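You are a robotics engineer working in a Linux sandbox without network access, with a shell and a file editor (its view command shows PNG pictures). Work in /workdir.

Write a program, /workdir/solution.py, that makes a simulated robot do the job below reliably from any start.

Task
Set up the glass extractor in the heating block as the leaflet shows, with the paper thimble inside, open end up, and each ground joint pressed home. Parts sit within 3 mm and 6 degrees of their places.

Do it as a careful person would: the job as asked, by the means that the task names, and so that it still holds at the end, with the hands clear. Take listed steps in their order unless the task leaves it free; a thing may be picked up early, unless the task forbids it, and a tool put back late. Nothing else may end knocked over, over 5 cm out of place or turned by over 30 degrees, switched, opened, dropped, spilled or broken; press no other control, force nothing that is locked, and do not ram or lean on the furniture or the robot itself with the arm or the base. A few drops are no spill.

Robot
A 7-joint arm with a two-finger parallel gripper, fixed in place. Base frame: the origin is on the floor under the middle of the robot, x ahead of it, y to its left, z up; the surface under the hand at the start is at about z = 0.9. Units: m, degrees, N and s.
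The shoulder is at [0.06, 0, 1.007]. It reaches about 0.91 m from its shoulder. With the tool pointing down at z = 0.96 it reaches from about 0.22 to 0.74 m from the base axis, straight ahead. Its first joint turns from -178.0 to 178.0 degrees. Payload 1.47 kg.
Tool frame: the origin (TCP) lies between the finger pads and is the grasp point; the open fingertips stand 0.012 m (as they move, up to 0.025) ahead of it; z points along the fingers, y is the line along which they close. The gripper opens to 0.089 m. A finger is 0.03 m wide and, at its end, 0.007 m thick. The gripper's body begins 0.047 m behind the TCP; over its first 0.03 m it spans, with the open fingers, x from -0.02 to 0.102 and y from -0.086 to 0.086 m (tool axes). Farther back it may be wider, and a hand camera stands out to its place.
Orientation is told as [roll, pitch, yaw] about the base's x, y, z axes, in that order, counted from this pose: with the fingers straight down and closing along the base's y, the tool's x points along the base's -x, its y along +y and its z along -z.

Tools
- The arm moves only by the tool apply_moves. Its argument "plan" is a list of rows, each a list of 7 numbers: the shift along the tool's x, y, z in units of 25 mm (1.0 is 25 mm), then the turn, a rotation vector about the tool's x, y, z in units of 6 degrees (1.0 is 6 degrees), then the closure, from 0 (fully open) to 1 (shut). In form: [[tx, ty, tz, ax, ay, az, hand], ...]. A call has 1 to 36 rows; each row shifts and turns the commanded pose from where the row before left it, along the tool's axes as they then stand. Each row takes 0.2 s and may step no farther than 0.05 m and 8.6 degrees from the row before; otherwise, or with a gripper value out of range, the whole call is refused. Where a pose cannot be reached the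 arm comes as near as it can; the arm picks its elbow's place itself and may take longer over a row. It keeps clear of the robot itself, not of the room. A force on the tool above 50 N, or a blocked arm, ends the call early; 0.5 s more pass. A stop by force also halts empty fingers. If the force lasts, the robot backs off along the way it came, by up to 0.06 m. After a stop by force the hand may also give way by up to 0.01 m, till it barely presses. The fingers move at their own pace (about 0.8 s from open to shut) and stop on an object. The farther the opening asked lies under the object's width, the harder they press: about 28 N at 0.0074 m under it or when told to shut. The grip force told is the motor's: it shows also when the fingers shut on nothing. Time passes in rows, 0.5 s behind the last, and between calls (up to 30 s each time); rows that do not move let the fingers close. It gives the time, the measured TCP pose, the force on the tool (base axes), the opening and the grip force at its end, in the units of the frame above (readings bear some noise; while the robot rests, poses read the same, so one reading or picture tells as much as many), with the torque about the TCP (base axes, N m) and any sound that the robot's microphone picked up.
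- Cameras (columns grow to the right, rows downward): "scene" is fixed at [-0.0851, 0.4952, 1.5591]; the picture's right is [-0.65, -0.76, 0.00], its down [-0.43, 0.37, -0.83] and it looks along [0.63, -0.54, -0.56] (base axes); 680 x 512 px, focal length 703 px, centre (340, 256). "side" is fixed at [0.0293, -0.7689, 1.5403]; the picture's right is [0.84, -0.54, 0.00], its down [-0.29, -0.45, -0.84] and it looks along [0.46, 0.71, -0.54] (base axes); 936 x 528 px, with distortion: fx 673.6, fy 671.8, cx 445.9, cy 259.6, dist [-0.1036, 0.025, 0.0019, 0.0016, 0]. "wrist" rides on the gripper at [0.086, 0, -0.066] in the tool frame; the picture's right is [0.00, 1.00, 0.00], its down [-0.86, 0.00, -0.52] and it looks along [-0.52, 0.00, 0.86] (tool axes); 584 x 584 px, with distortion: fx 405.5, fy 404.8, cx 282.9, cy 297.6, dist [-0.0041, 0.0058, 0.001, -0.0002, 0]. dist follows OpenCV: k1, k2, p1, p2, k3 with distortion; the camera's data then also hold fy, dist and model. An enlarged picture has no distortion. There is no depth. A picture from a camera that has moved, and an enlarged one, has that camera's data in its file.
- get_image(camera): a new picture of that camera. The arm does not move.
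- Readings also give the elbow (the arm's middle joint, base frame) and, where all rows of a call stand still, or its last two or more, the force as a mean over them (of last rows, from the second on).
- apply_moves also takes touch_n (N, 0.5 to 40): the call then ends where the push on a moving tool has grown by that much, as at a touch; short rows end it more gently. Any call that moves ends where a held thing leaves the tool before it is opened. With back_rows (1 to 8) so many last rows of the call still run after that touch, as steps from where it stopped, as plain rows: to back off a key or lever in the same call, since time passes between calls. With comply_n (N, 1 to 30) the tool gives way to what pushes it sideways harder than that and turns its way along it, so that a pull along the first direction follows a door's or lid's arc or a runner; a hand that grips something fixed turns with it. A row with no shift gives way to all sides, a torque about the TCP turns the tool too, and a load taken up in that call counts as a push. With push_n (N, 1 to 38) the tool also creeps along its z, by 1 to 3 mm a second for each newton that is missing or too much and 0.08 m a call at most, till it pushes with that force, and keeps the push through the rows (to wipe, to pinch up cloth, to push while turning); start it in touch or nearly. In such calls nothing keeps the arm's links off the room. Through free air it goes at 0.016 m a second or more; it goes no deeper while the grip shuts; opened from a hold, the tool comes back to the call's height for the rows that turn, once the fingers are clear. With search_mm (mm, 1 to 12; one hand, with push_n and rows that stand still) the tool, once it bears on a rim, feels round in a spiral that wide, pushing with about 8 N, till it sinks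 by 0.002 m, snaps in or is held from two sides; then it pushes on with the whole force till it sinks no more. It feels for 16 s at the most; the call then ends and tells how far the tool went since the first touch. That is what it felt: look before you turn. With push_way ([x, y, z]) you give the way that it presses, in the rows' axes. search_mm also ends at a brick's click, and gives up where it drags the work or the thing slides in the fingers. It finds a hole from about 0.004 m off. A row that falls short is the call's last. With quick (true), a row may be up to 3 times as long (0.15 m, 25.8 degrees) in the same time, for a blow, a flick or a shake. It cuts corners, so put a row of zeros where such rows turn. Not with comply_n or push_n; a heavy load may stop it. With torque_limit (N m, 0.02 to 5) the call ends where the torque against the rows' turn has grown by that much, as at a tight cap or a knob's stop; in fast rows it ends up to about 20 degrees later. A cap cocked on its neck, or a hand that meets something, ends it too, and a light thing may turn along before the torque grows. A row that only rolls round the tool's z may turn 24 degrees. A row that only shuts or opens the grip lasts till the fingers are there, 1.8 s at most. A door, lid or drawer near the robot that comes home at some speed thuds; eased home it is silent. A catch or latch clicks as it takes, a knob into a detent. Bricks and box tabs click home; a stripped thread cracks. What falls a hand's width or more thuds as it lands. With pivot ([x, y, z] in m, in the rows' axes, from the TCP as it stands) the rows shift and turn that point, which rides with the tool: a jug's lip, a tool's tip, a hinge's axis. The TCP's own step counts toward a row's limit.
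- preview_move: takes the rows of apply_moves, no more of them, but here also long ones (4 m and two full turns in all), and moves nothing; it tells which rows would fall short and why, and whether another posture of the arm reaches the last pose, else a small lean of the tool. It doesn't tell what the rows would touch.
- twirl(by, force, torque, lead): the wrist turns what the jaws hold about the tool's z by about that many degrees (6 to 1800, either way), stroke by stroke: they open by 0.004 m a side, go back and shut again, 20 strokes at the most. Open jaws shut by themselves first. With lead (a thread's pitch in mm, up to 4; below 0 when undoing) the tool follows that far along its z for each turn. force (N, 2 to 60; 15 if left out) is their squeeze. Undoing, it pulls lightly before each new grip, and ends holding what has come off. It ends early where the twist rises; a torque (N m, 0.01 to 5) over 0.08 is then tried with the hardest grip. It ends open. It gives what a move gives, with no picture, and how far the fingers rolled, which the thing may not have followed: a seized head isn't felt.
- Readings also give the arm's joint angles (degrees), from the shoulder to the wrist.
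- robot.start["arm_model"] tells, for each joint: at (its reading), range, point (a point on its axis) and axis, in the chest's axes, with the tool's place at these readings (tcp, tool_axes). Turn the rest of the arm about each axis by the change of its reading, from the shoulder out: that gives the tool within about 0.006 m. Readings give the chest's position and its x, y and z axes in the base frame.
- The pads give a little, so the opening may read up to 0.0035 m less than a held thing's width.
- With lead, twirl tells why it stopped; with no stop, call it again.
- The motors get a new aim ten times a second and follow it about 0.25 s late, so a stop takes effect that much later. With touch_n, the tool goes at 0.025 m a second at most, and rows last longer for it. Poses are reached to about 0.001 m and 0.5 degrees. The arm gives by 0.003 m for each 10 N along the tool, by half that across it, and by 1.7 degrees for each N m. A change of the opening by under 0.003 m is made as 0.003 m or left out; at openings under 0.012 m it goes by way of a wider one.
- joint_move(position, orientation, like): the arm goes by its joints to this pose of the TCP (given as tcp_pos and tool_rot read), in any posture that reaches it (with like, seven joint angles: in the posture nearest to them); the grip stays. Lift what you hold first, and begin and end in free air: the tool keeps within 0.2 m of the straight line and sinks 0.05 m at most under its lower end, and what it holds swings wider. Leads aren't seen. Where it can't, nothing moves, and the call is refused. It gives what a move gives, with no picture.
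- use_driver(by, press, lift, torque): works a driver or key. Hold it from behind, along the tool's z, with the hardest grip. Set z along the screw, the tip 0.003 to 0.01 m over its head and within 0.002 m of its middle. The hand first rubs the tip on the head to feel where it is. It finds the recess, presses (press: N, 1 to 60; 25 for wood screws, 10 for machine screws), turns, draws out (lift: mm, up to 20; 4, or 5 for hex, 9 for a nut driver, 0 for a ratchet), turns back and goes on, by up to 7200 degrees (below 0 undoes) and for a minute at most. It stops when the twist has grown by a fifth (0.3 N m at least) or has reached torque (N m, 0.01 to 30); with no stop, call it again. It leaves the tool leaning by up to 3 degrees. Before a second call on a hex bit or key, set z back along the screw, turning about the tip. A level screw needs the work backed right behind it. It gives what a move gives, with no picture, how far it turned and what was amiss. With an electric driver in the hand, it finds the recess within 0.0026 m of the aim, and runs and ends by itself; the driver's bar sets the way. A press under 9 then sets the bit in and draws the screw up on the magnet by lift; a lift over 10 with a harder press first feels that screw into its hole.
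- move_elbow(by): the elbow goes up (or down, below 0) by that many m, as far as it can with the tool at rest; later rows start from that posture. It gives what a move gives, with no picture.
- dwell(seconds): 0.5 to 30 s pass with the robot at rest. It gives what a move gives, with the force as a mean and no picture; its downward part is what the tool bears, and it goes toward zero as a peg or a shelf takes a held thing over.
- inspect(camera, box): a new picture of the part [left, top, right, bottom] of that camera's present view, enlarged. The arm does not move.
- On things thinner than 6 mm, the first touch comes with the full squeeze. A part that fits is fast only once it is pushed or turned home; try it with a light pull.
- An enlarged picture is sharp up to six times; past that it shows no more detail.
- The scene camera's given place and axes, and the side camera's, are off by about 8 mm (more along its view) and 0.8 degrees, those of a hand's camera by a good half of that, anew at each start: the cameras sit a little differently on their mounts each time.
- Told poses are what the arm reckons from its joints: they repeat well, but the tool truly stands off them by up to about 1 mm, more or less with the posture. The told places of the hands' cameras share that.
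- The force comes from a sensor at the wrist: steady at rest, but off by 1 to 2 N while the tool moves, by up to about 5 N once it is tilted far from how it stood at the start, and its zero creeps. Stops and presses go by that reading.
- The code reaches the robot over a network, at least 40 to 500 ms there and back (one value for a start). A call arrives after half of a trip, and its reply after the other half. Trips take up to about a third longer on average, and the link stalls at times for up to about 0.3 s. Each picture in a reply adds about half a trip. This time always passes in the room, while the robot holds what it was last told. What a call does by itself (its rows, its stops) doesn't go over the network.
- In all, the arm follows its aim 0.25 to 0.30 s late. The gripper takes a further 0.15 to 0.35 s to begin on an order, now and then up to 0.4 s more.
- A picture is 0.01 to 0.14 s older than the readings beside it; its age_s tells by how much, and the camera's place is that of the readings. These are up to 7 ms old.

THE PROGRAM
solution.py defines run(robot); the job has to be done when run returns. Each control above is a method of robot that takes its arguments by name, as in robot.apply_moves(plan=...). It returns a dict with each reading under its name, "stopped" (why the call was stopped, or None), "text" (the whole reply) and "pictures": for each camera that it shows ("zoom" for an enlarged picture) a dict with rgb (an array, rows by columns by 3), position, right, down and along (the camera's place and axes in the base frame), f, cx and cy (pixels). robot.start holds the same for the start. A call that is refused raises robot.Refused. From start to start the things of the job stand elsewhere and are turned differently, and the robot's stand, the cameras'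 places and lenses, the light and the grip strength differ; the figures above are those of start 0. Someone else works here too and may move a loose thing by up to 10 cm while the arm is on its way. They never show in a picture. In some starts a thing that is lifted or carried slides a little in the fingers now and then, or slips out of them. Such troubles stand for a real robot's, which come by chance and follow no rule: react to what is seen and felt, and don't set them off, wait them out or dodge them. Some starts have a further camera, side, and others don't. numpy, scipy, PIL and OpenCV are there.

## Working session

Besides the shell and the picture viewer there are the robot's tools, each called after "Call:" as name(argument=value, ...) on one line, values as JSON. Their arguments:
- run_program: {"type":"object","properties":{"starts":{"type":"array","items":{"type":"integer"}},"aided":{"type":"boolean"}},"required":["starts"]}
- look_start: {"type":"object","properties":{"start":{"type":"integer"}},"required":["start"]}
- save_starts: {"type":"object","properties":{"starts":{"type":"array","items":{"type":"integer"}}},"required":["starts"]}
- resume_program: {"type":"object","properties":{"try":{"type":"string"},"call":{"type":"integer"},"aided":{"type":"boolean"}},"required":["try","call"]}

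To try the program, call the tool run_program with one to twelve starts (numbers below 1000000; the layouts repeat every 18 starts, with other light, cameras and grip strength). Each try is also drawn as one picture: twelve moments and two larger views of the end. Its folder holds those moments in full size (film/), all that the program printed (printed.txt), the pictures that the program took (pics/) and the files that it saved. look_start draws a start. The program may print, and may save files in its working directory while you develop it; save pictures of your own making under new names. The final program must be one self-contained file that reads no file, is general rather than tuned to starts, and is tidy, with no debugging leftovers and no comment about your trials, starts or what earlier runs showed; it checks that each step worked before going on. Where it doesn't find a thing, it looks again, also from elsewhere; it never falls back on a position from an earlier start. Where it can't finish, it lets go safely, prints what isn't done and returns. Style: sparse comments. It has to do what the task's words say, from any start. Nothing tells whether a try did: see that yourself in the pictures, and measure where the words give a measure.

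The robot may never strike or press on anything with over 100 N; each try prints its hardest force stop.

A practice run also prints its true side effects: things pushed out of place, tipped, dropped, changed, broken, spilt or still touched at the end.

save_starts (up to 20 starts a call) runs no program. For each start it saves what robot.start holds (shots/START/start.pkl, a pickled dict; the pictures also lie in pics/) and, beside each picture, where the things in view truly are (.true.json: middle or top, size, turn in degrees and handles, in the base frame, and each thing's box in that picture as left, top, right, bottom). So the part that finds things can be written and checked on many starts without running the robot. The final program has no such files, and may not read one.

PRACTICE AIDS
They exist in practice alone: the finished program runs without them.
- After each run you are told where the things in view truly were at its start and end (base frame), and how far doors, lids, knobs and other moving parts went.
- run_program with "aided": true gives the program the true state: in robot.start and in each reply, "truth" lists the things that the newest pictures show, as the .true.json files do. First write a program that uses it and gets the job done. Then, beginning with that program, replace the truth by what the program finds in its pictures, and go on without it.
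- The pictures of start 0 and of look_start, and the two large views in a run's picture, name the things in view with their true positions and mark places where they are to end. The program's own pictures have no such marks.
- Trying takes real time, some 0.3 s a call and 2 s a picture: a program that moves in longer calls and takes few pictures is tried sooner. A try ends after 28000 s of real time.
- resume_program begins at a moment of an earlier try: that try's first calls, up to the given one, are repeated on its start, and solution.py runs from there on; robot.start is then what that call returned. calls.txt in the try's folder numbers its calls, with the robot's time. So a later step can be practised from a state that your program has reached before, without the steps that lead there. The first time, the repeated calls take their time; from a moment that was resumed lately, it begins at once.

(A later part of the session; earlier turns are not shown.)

```bash
cd /workdir && cat src/d_arm.py src/g_plan.py
```

```text
class Arm:
    """The arm's joints; postures and poses come in batches."""

    def __init__(self, start):
        model = start['arm_model']
        chest = np.array(start['chest axes'])
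        self.points = np.array(model['point']) @ chest + start['chest position']
        self.axes = unit(np.array(model['axis']) @ chest)
        to_zero = self.links(-np.radians([model['at']]))
        self.points, self.axes = (a[0] for a in self.joints(to_zero))
        self.tool = to_zero[0, 6] @ tool_pose(start)
        self.low, self.high = np.radians(model['range']).T + [[0.1], [-0.1]]
        # A straight elbow or wrist is singular, and near that a joint move may end in quite another posture.
        self.low[[1, 3, 5]] = np.radians([-60, 44, 22])

    def links(self, q):
        cross = np.cross(np.eye(3), self.axes[:, None])
        turn = np.eye(3) + np.sin(q)[..., None, None] * cross + (1 - np.cos(q))[..., None, None] * (cross @ cross)
        links = np.tile(np.eye(4), (len(q), 7, 1, 1))
        links[..., :3, :3] = turn
        links[..., :3, 3] = self.points - np.einsum('njab,jb->nja', turn, self.points)
        for j in range(1, 7):
            links[:, j] = links[:, j - 1] @ links[:, j]
        return links

    def joints(self, links):
        points, axes = (np.einsum('njab,jb->nja', links[..., :3, :3], each) for each in (self.points, self.axes))
        return points + links[..., :3, 3], axes

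    def tool_at(self, q):
        return self.links(q)[:, 6] @ self.tool

    def solve(self, goals, q, steps=25):
        """The postures next to q that give these tool poses, and whether they do."""
        q, miss = np.clip(q, self.low, self.high), np.ones(len(q))
        busy = np.arange(len(q))
        for _ in range(steps):
            links = self.links(q[busy])
            (points, axes), now = self.joints(links), links[:, 6] @ self.tool
            turn = np.einsum('nab,nb->na', now[:, :3, :3], turn_between(now, goals[busy]))
            error = np.c_[goals[busy, :3, 3] - now[:, :3, 3], 0.3 * turn]
            miss[busy] = np.linalg.norm(error, axis=1)
            jacobian = np.concatenate([np.cross(axes, now[:, None, :3, 3] - points), 0.3 * axes], 2)
            ease = np.tile([1, 1, 0.6, 1, 1, 1, 1], (len(busy), 1))
            for _ in range(2):
                eased = jacobian * ease[..., None]
                damped = eased.transpose(0, 2, 1) @ eased + 3e-4 * np.eye(6)
                step = ease * (eased @ np.linalg.solve(damped, error[..., None]))[..., 0]
                ease = ease * np.where(step > 0, q[busy] < self.high, q[busy] > self.low)
            step *= 0.4 / np.maximum(np.abs(step).max(1, keepdims=True), 0.4)
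            q[busy] = np.clip(q[busy] + step, self.low, self.high)
            busy = busy[miss[busy] > 0.0005]
            if not len(busy):
                break
        return q, miss < 0.001

    def postures(self, goals):
        """Postures for these tool poses, each with the index of its pose."""
        wrist = goals[:, :3, 3] - 0.25 * goals[:, :3, 2] - self.points[0]
        index = np.flatnonzero(np.linalg.norm(wrist, axis=1) < 0.73)
        if not len(index):
            return np.zeros((0, 7)), index
        wrist = wrist[index]
        bend = np.arccos(np.clip(np.linalg.norm(wrist, axis=1) / 0.66, 0, 0.95))
        q = np.zeros((len(index), 7))
        q[:, 0], q[:, 1], q[:, 3] = azimuth(wrist), np.arccos(unit(wrist)[:, 2]) - bend - 0.2, 0.4 + 2 * bend
        basis = frame(0.0, self.axes[4], np.cross(self.axes[5], self.axes[4]))[:3, :3]
        rest = self.links(q)[:, 3, :3, :3].transpose(0, 2, 1) @ goals[index, :3, :3] @ self.tool[:3, :3].T
        q[:, 4:] = Rotation.from_matrix(basis.T @ rest @ basis).as_euler('ZYZ')
        q, found = self.solve(goals[index], q)
        return q[found], index[found]

    def strain(self, q):
        """Grows as a posture gets awkward."""
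        room = np.minimum(q - self.low, self.high - q)
        return 0.4 * np.abs(q[:, 2]) + 0.15 * q[:, 4] ** 2 + 2.5 * np.maximum(0.3 - room, 0).sum(1)

    def bulk(self, q):
        """Tool poses, spheres round the forearm and the wrist, and the rods that the hand has to keep clear of."""
        links = self.links(q)
        points, axes = self.joints(links)
        shoulder, elbow, wrist = points[:, 0], points[:, 3], points[:, 4]
        centres = ([wrist - back * axes[:, 4] for back in np.linspace(0.06, 0.34, 6)]
                   + [elbow, points[:, 6], wrist + 0.04 * axes[:, 5], wrist - 0.04 * axes[:, 5]])
        rods = [(shoulder - 0.3 * UP, shoulder, 0.1), (shoulder, elbow, 0.08), (centres[5], wrist, 0.05)]
        return links[:, 6] @ self.tool, np.stack(centres, 1), rods


def tips_ahead(opening):
    return np.sqrt(0.055 ** 2 - (opening / 2 - 0.009) ** 2) - 0.030


FINGER = np.array([(x, y, 0, 0) for x, y in zip(*grid(np.linspace(-15, 15, 5), [0, 7]))]
                  + [(x, 0, -back, 0) for x, back in zip(*grid([-15, 15], [7, 14, 21, 28, 36, 45]))]
                  + [(x, r, -back, r)
                     for back, r, count in ((5, 5, 4), (13, 7, 3), (23, 8.5, 3), (35, 10, 2), (52, 15, 1))
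                     for x in np.linspace(r - 15, 15 - r, count)]) * MM
FINGER_OUTLINE = np.array([(x, y, z) for x in (-15, 16)
                           for y, z in ((-0.3, 0.5), (7, 0.5), (13, -12), (25, -55), (0, -55))]) * MM
PALM = np.array([(0, -25, -88, 24), (0, 0, -88, 24), (0, 25, -88, 24), (0, 0, -122, 46), (0, 0, -160, 52),
                 (0, 0, -205, 56), (-45, 0, -130, 36), (92, 0, -77, 28), (72, 0, -102, 18), (55, 0, -122, 18)]) * MM


def hand(opening):
    """Spheres (x, y, z, radius) that fill the hand, in the tool frame: one finger, the other, then the rest."""
    half = opening / 2
    finger = np.vstack([FINGER + [0, half, tips_ahead(opening), 0], (0, half + 0.024, -0.06, 0.02),
                        (0, half / 2 + 0.032, -0.085, 0.022), (0, half / 2 + 0.016, -0.05, 0.008)])
    return np.vstack([finger, finger * [1, -1, 1, 1], PALM])


def loaded(part, in_hand, width):
    return np.vstack([hand(width), np.c_[placed(in_hand, part.skin), np.zeros(len(part.skin))]])


class Bench:
    """Where the things are thought to be, and (as ghosts) where a lost one may be as well."""
    REACH = 0.86

    def __init__(self, arm, level, poses):
        self.arm, self.level, self.poses, self.ghosts = arm, level, poses, []

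    def gaps(self, points, without=()):
        """Distances to the nearest thing, exact up to some centimetres."""
        height = points[..., 2] - self.level
        gap = np.minimum(height, np.maximum(self.REACH - np.hypot(points[..., 0], points[..., 1]), height - 0.45))
        for shape, T in [*self.poses.items(), *self.ghosts]:
            if shape not in without:
                near = ((points - middle(shape, T)) ** 2).sum(-1) < (shape.span + 0.08) ** 2
                gap[near] = np.minimum(gap[near], shape.distance(local(T, points[near])))
        return gap

    def room(self, poses, spheres, without=()):
        return (self.gaps(placed(poses, spheres[..., :3]), without) - spheres[..., 3]).min(-1)

    def arm_room(self, q):
        tool, centres, rods = self.arm.bulk(q)
        spheres = hand(OPEN)
        spheres = spheres[(spheres[:, 3] > 0.006) & (spheres[:, 2] > -0.14)]
        own = [(rod_gap(placed(tool, spheres[:, :3]), a[:, None], b[:, None]) - spheres[:, 3]).min(1) - radius
               for a, b, radius in rods]
        return np.min([self.gaps(centres).min(1) - 0.065, *own], 0)

    def route(self, start, goal, load, carried=None):
        """Postures to pass so that the load's spheres touch nothing, and a carried axis leans no more than it must."""
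        ends = np.array([start, goal])
        rise = np.r_[np.linspace(0, 0.25, 11), RANDOM.uniform(0, 0.3, 69)]
        spread = 0.002 * np.maximum(np.arange(80) - 10, 0)
        shift = (RANDOM.normal(size=(80, 2, 3)) * spread[:, None, None]).clip(-0.25, 0.25)
        tools = self.arm.tool_at(ends)
        height = tools[:, 2, 3]
        shift[..., 2] = np.maximum(shift[..., 2] + height.min() + rise[:, None] * 1.5 - height, 0)
        vias = self.arm.solve(shifted(tools, shift).reshape(-1, 4, 4), np.tile(ends, (80, 1)), 12)[0].reshape(80, 2, 7)
        vias[0] = ends
        for via in vias:
            corners = np.vstack([start, via, goal])
            corners = corners[np.r_[True, np.abs(np.diff(corners, axis=0)).max(1) > 0.02]]
            corners = np.vstack([corners[:max(len(corners) - 1, 1)], goal])
            path = subdivided(corners, 0.03)
            tools = self.arm.tool_at(path)
            room = np.minimum(self.room(tools, load), self.arm_room(path) + 0.015)
            gone = np.linalg.norm(tools[:, None, :3, 3] - tools[[0, -1], :3, 3], axis=2)
            need = np.minimum((room[[0, -1]] - 0.002 + 0.15 * gone).min(1), 0.018)
            lean = np.zeros(2) if carried is None else np.arccos(np.clip(tools[:, 2, :3] @ carried, -1, 1))
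            if (room >= need).all() and lean.max() < lean[[0, -1]].max() * 1.3 + 0.3:
                return corners
        return None


def subdivided(corners, step):
    legs = [np.linspace(a, b, int(np.abs((b - a) / step).max()) + 2)[1:] for a, b in zip(corners, corners[1:])]
    return np.vstack([corners[0], *legs])

def contact(part, in_hand, width):
    """How much (mm) of the part's axis lies between the pads, for each of its poses in the tool frame."""
    axis = placed(in_hand, np.outer(np.arange(0, part.length, MM), UP))
    behind_tips = tips_ahead(np.reshape(width, (-1, 1))) - axis[..., 2]
    return ((np.abs(axis[..., 0]) < 0.014) & (np.abs(behind_tips - 0.018) < 0.017)).sum(1)


def side_grips(part, T):
    """Tool poses in the part's frame, with the part's width there and how poor each hold is."""
    ways = circle(24) if upright(T) else np.radians(np.add(*grid([0, 180], [-30, -22, -15, -8, 0, 8, 15, 22, 30])))
    way, tilt, depth, zone = grid(azimuth(np.cross(UP, T[2, :3] + 1e-9)) + ways, np.radians(np.arange(-120, 121, 15)),
                                  [0.015] if upright(T) else [0.014, 0.01, 0.006], range(len(GRIPS[part])))
    edge, end, width, poor = np.array(GRIPS[part])[zone].T
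    sin, cos = np.abs(np.sin(tilt)), np.abs(np.cos(tilt))
    beyond = depth - 0.015 * cos
    inward = heading(way + np.pi / 2) * np.where(tilt < 0, -1, 1)[:, None]
    z = inward * sin[:, None] - np.outer(end * np.cos(tilt), UP)
    tips = np.outer(edge + end * 0.015 * sin, UP) + inward * beyond[:, None]
    poses = frame(tips - z * tips_ahead(width)[:, None], z, np.cross(heading(way), z))
    hold = contact(part, np.linalg.inv(poses), width)
    costs = 12 / np.clip(hold, 1, 20) + 0.3 * sin * upright(T) + 100 * (0.015 - depth) + 2 * (np.abs(tilt) > 1.6)
    costs += poor * (not upright(T)) + 0.5 * zone * upright(T)
    pad = np.c_[(*grid(np.linspace(-0.015, 0.015, 5), [0], np.linspace(-0.03, 0, 6)),)]
    pads = placed(poses, pad + np.c_[0 * width, width / 2, tips_ahead(width)][:, None])
    axis = placed(np.linalg.inv(poses), np.outer(np.linspace(0, part.length, 40), UP))
    in_palm = ((np.abs(axis[..., 0]) < 0.04) & (axis[..., 2] < -0.035)).any(1)
    keep = (hold > 4) & (part.distance(pads).min(1) > -0.0008) & ~in_palm & ((T @ poses)[:, 2, 2] < 0.05)
    return poses[keep], width[keep], costs[keep]


def end_grips(part, T):
    """Grips from end to end, for a short part that lies close along something."""
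    tilt, aside, depth, way = grid(np.radians(np.arange(-45, 46, 15)), [-0.008, 0, 0.008], [0.007, 0.003], [-1, 1])
    z = heading(azimuth(-T[2, :3]) + tilt)
    x = np.cross(np.outer(way, UP), z)
    poses = frame(part.middle + x * aside[:, None] + z * (depth - tips_ahead(part.length))[:, None], z, x)
    return poses, np.full(len(poses), part.length), 3 + 100 * (np.abs(aside) - depth)


# Poses to put a part in, with their costs, how deep it dips in there, and from how high it is let down.
Places = namedtuple('Places', 'goals costs depth rise')
Move = namedtuple('Move', 'part grip width opening goal depth rise over_part over_goal final cost')


class Planner(Finder):
    """Chooses grips and postures."""

    def __init__(self, robot):
        super().__init__(robot)
        self.origin, self.vacated = None, []

    def handling(self, tools, widths, play, rise, part):
        """For tool poses that are reached from above: the cost of each, and the posture up there."""
        keys = np.c_[tools.reshape(-1, 16), widths].round(4) + 0.0
        _, first, same = np.unique(keys, axis=0, return_index=True, return_inverse=True)
        tools, widths = tools[first], widths[first]
        room = np.full(len(tools), -1.0)
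        for width in np.unique(widths):
            chosen = (widths == width) & (tools[:, 2, 2] < 0.05)
            spheres = np.vstack([hand(width), hand(width + 2 * play)])
            room[chosen] = np.min([self.bench.room(shifted(tools[chosen], UP * up), spheres, [part])
                                   for up in (0, 0.02, rise)], 0)
        free = np.flatnonzero(room > 0.0015)
        low, index = self.arm.postures(tools[free])
        index = free[index]
        costs, postures = np.full(len(tools), np.inf), np.zeros((len(tools), 7))
        if len(index):
            high, found = self.arm.solve(shifted(tools[index], UP * rise), low)
            cost = np.maximum(self.arm.strain(low), self.arm.strain(high)) + 0.004 / np.minimum(room[index], 0.015)
            cramped = np.minimum(self.bench.arm_room(low), self.bench.arm_room(high)) < 0.003
            cost[~found | cramped | (np.abs(high - low).max(1) > 0.6)] = np.inf
            order = np.argsort(-cost)
            costs[index[order]], postures[index[order]] = cost[order], high[order]
        return costs[same.ravel()], postures[same.ravel()]

    def plan(self, part, places, final=False, grips=side_grips):
        """The best move that takes the part to one of these places, or None."""
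        T, (goals, goal_costs, depth, rise) = self.bench.poses[part], places
        holds, widths, costs = grips(part, T)
        spheres = np.array([hand(width) for width in widths])
        sweep = np.vstack([np.outer([0, 0.02, 0.04], pose[2, :3]) for pose in (T, goals[0])])
        own = (part.rod_distance(placed(holds, spheres[..., :3]) + sweep[:, None, None]) - spheres[..., 3]).min((0, 2))
        options = []
        for play, extra in ((0.008, 0), (0.003, 1.5)):
            taking, over_part = self.handling(T @ holds, widths, play, 0.05, part)
            usable = np.isfinite(taking) & (own > 0.001) & ~(upright(goals[0]) & (holds[:, 2, 3] < 0.025))
            best = np.argsort(np.where(usable, costs + taking, np.inf))[:min(usable.sum(), 300)]
            hold, goal = grid(best, np.arange(len(goals)))
            if len(hold):
                leaving, over_goal = self.handling(goals[goal] @ holds[hold], widths[hold], play, rise, part)
                swing = np.abs(over_goal - over_part[hold]).sum(1)
                total = extra + costs[hold] + taking[hold] + goal_costs[goal] + leaving + 0.15 * swing
                options += [Move(part, holds[h], widths[h], widths[h] + 2 * play, goals[goal[k]], depth, rise,
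                                 over_part[h], over_goal[k], final, total[k])
                            for k in np.argsort(total)[:10] for h in [hold[k]] if np.isfinite(total[k])]
        others = Bench(self.arm, self.bench.level, dict(self.bench.poses))
        del others.poses[part]
        for move in sorted(options, key=lambda move: move.cost):
            in_hand = np.linalg.inv(move.grip)
            load = loaded(part, in_hand, move.width)
            if others.route(move.over_part, move.over_goal, load, in_hand[:3, 2]) is not None:
                return move
        return None

    def free_spots(self, part, count):
        """Spots on the table between the things, with the most room round them, and how cramped each is."""
        corners = [middle(shape, T) for shape, T in self.bench.poses.items()] + [self.origin[:3, 3]] + self.vacated
        spots = RANDOM.dirichlet(np.full(len(corners), 0.3), 1000) @ np.array(corners)
        spots[:, 2] = self.bench.level
        ring = spots[:, None] + heading(circle(12)) * np.array([0.001, 0.035, 0.07])[:, None, None, None] + UP * 0.03
        room = self.bench.gaps(ring, [part]).min(2)
        costs = [300, 200, 100] @ (0.03 - room) + 10 * np.abs(np.linalg.norm(spots[:, :2], axis=1) - 0.5)
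        spots, costs = best_apart(BLOCK, frame(spots), -costs, count, 0.05)
        return spots[:, :3, 3], -costs

    def seats(self, part):
        """The part's place on the stack; the thimble is let go above it, as deep in the body as the fingers allow."""
        seat, (_, height, depth) = self.seat(part), SEATS[part]
        goals = seat[None] if part.rods else rolled(frame(seat[:3, 3], UP, self.bench.poses[part][:3, 0])[None], 24)
        if part is THIMBLE:
            heights = [BODY.length + 0.002 - grip[0] - height for grip in GRIPS[part][:2]]
            goals = np.vstack([shifted(goals, UP * above) for above in heights])
        costs = 150 * (goals[:, 2, 3] - goals[:, 2, 3].min())
        return Places(goals, costs, 0.02 if part is THIMBLE else depth, depth + 0.018)

    def stands(self, part, keenness=0.3):
        """Upright places in the holder or on the table, best turned as on the stack when seen from the robot."""
        spots, costs = (self.hole(part)[None, :3, 3], np.zeros(1)) if part in HOLES else self.free_spots(part, 3)
        block = self.bench.poses[BLOCK]
        spot, turn = grid(np.arange(len(spots)), wrap(circle(24)))
        alike = azimuth(block[:3, 0]) + azimuth(spots[spot]) - azimuth(block[:3, 3])
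        goals = frame(spots[spot], UP, heading(alike + turn))
        return Places(goals, costs[spot] + np.abs(turn) * bool(part.rods) * keenness, 0.022 * (part in HOLES), 0.045)

    def beds(self, part, across):
        """Free places to lie, best with the top towards the robot; across is the part's way that stays level."""
        spots, costs = self.free_spots(part, 5)
        spot, turn = grid(np.arange(len(spots)), wrap(circle(12)))
        axis = heading(azimuth(spots[spot]) + np.pi + turn)
        goals = frame(0.0, axis, np.cross(UP, axis)) @ frame(0.0, UP, across * [1, -1, 0] + 1e-9)
        goals[:, :3, 3] = spots[spot] - axis * part.length / 2
        goals[:, 2, 3] += self.bench.level - placed(goals, part.skin)[..., 2].min(1)
        return Places(goals, costs[spot] + 0.5 * np.abs(turn), 0.0, 0.05)

    def next_move(self, part):
        """Onto the stack if that can be done, else onto its feet, else into the open."""
        T = self.origin = self.bench.poses[part]
        level = np.cross(UP, T[:3, 2]) @ T[:3, :3]
        return (upright(T) and self.plan(part, self.seats(part), final=True)
                or self.plan(part, self.stands(part, 3 if upright(T) else 0.3))
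                or self.plan(part, self.beds(part, level))
                or part in (THIMBLE, TUBE) and self.plan(part, self.beds(part, level), grips=end_grips))
```

```bash
cd /workdir && python3 - <<'E'
import glob,re
from PIL import Image
calls=[l.split() for l in open('runs/044_start100/calls.txt')]
ins=[int(c[0]) for c in calls if c[-1]=='inspect']
pics=sorted(glob.glob('runs/044_start100/pics/*_zoom.png'))
print(len(ins),len(pics))
m=dict(zip(ins,pics))
sel=[177,179,182,186,194,246,253,305]
W=Image.new('RGB',(1600,800))
for i,c in enumerate(sel):
    im=Image.open(m[c]).convert('RGB'); print(c,m[c],im.size)
    im.thumbnail((400,400)); W.paste(im,(i%4*400,i//4*400))
W.save('tmp/a.png')
E
```

```text
194 194
177 runs/044_start100/pics/208_zoom.png (584, 584)
179 runs/044_start100/pics/210_zoom.png (584, 584)
182 runs/044_start100/pics/214_zoom.png (584, 584)
186 runs/044_start100/pics/218_zoom.png (584, 584)
194 runs/044_start100/pics/227_zoom.png (584, 584)
246 runs/044_start100/pics/283_zoom.png (584, 584)
253 runs/044_start100/pics/291_zoom.png (584, 584)
305 runs/044_start100/pics/346_zoom.png (584, 584)
```

View /workdir/tmp/a.png

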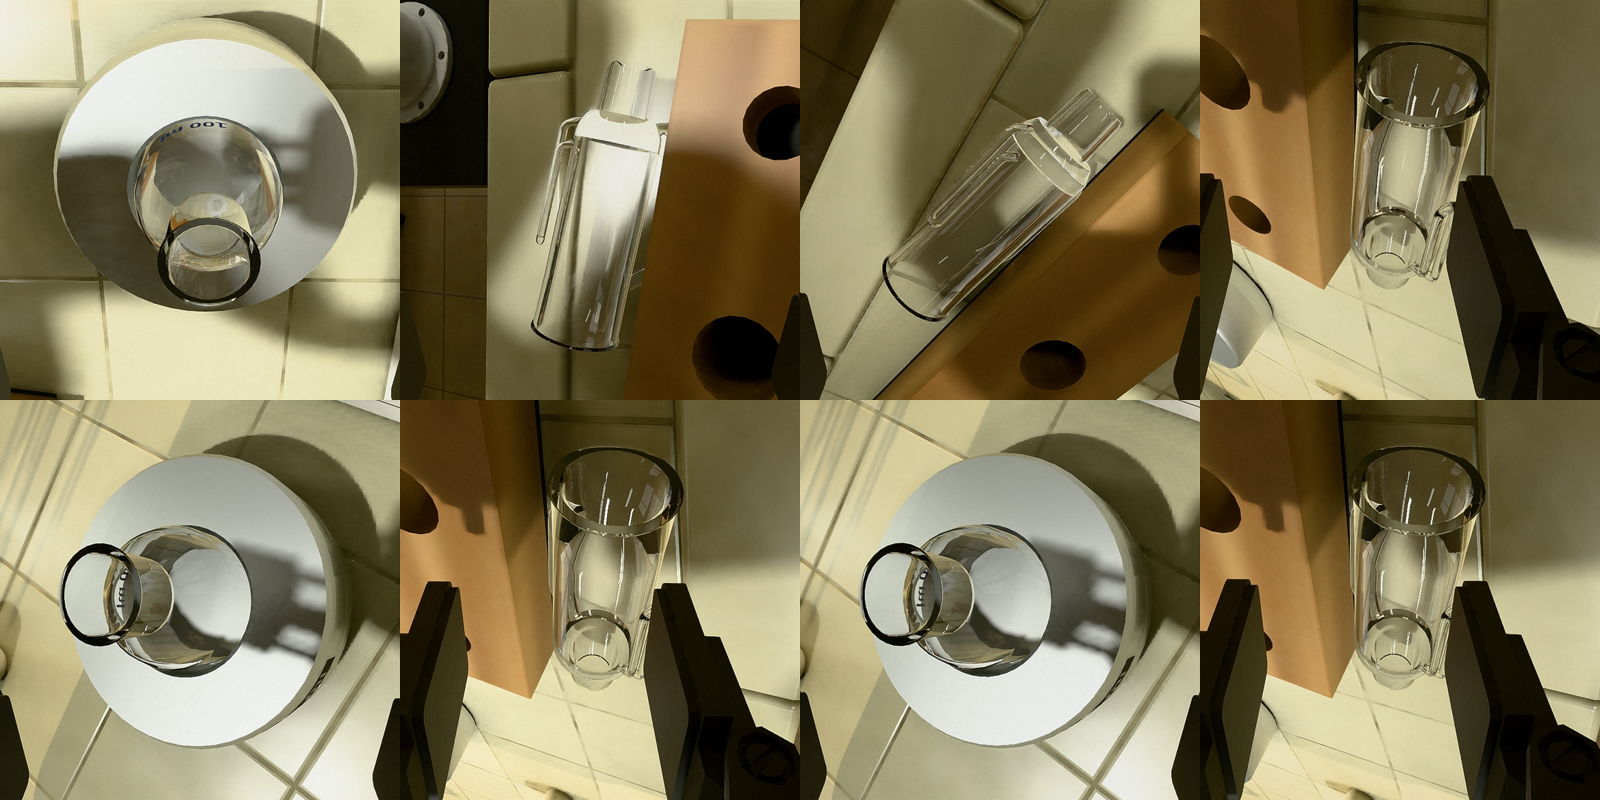

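```bash
cd /workdir && cat runs/044_start93/printed.txt | cut -c1-200; python3 - <<'E'
import glob,re
from PIL import Image
pics=sorted(glob.glob('runs/044_start93/pics/*.png'))
print(len(pics))
sel=pics[:3]+pics[3:40:3][:13]
W=Image.new('RGB',(1600,1600))
for i,c in enumerate(sel):
    im=Image.open(c).convert('RGB')
    im.thumbnail((400,400)); W.paste(im,(i%4*400,i//4*400))
W.save('tmp/a.png')
E
```

```text
Setback: the block, the holder or the leaflet is nowhere to be seen.
Setback: the block, the holder or the leaflet is nowhere to be seen.
Setback: the block, the holder or the leaflet is nowhere to be seen.
Setback: the block, the holder or the leaflet is nowhere to be seen.
Setback: the block, the holder or the leaflet is nowhere to be seen.
Setback: the block, the holder or the leaflet is nowhere to be seen.
Setback: the block, the holder or the leaflet is nowhere to be seen.
Setback: the block, the holder or the leaflet is nowhere to be seen.
Setback: the block, the holder or the leaflet is nowhere to be seen.
Setback: the block, the holder or the leaflet is nowhere to be seen.
Setback: the block, the holder or the leaflet is nowhere to be seen.
Setback: the block, the holder or the leaflet is nowhere to be seen.
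Not done: the flask is not in its place; the extractor body is not in its place; the thimble is not in its place; the condenser is not in its place; the drying tube is not in its place.
627
```

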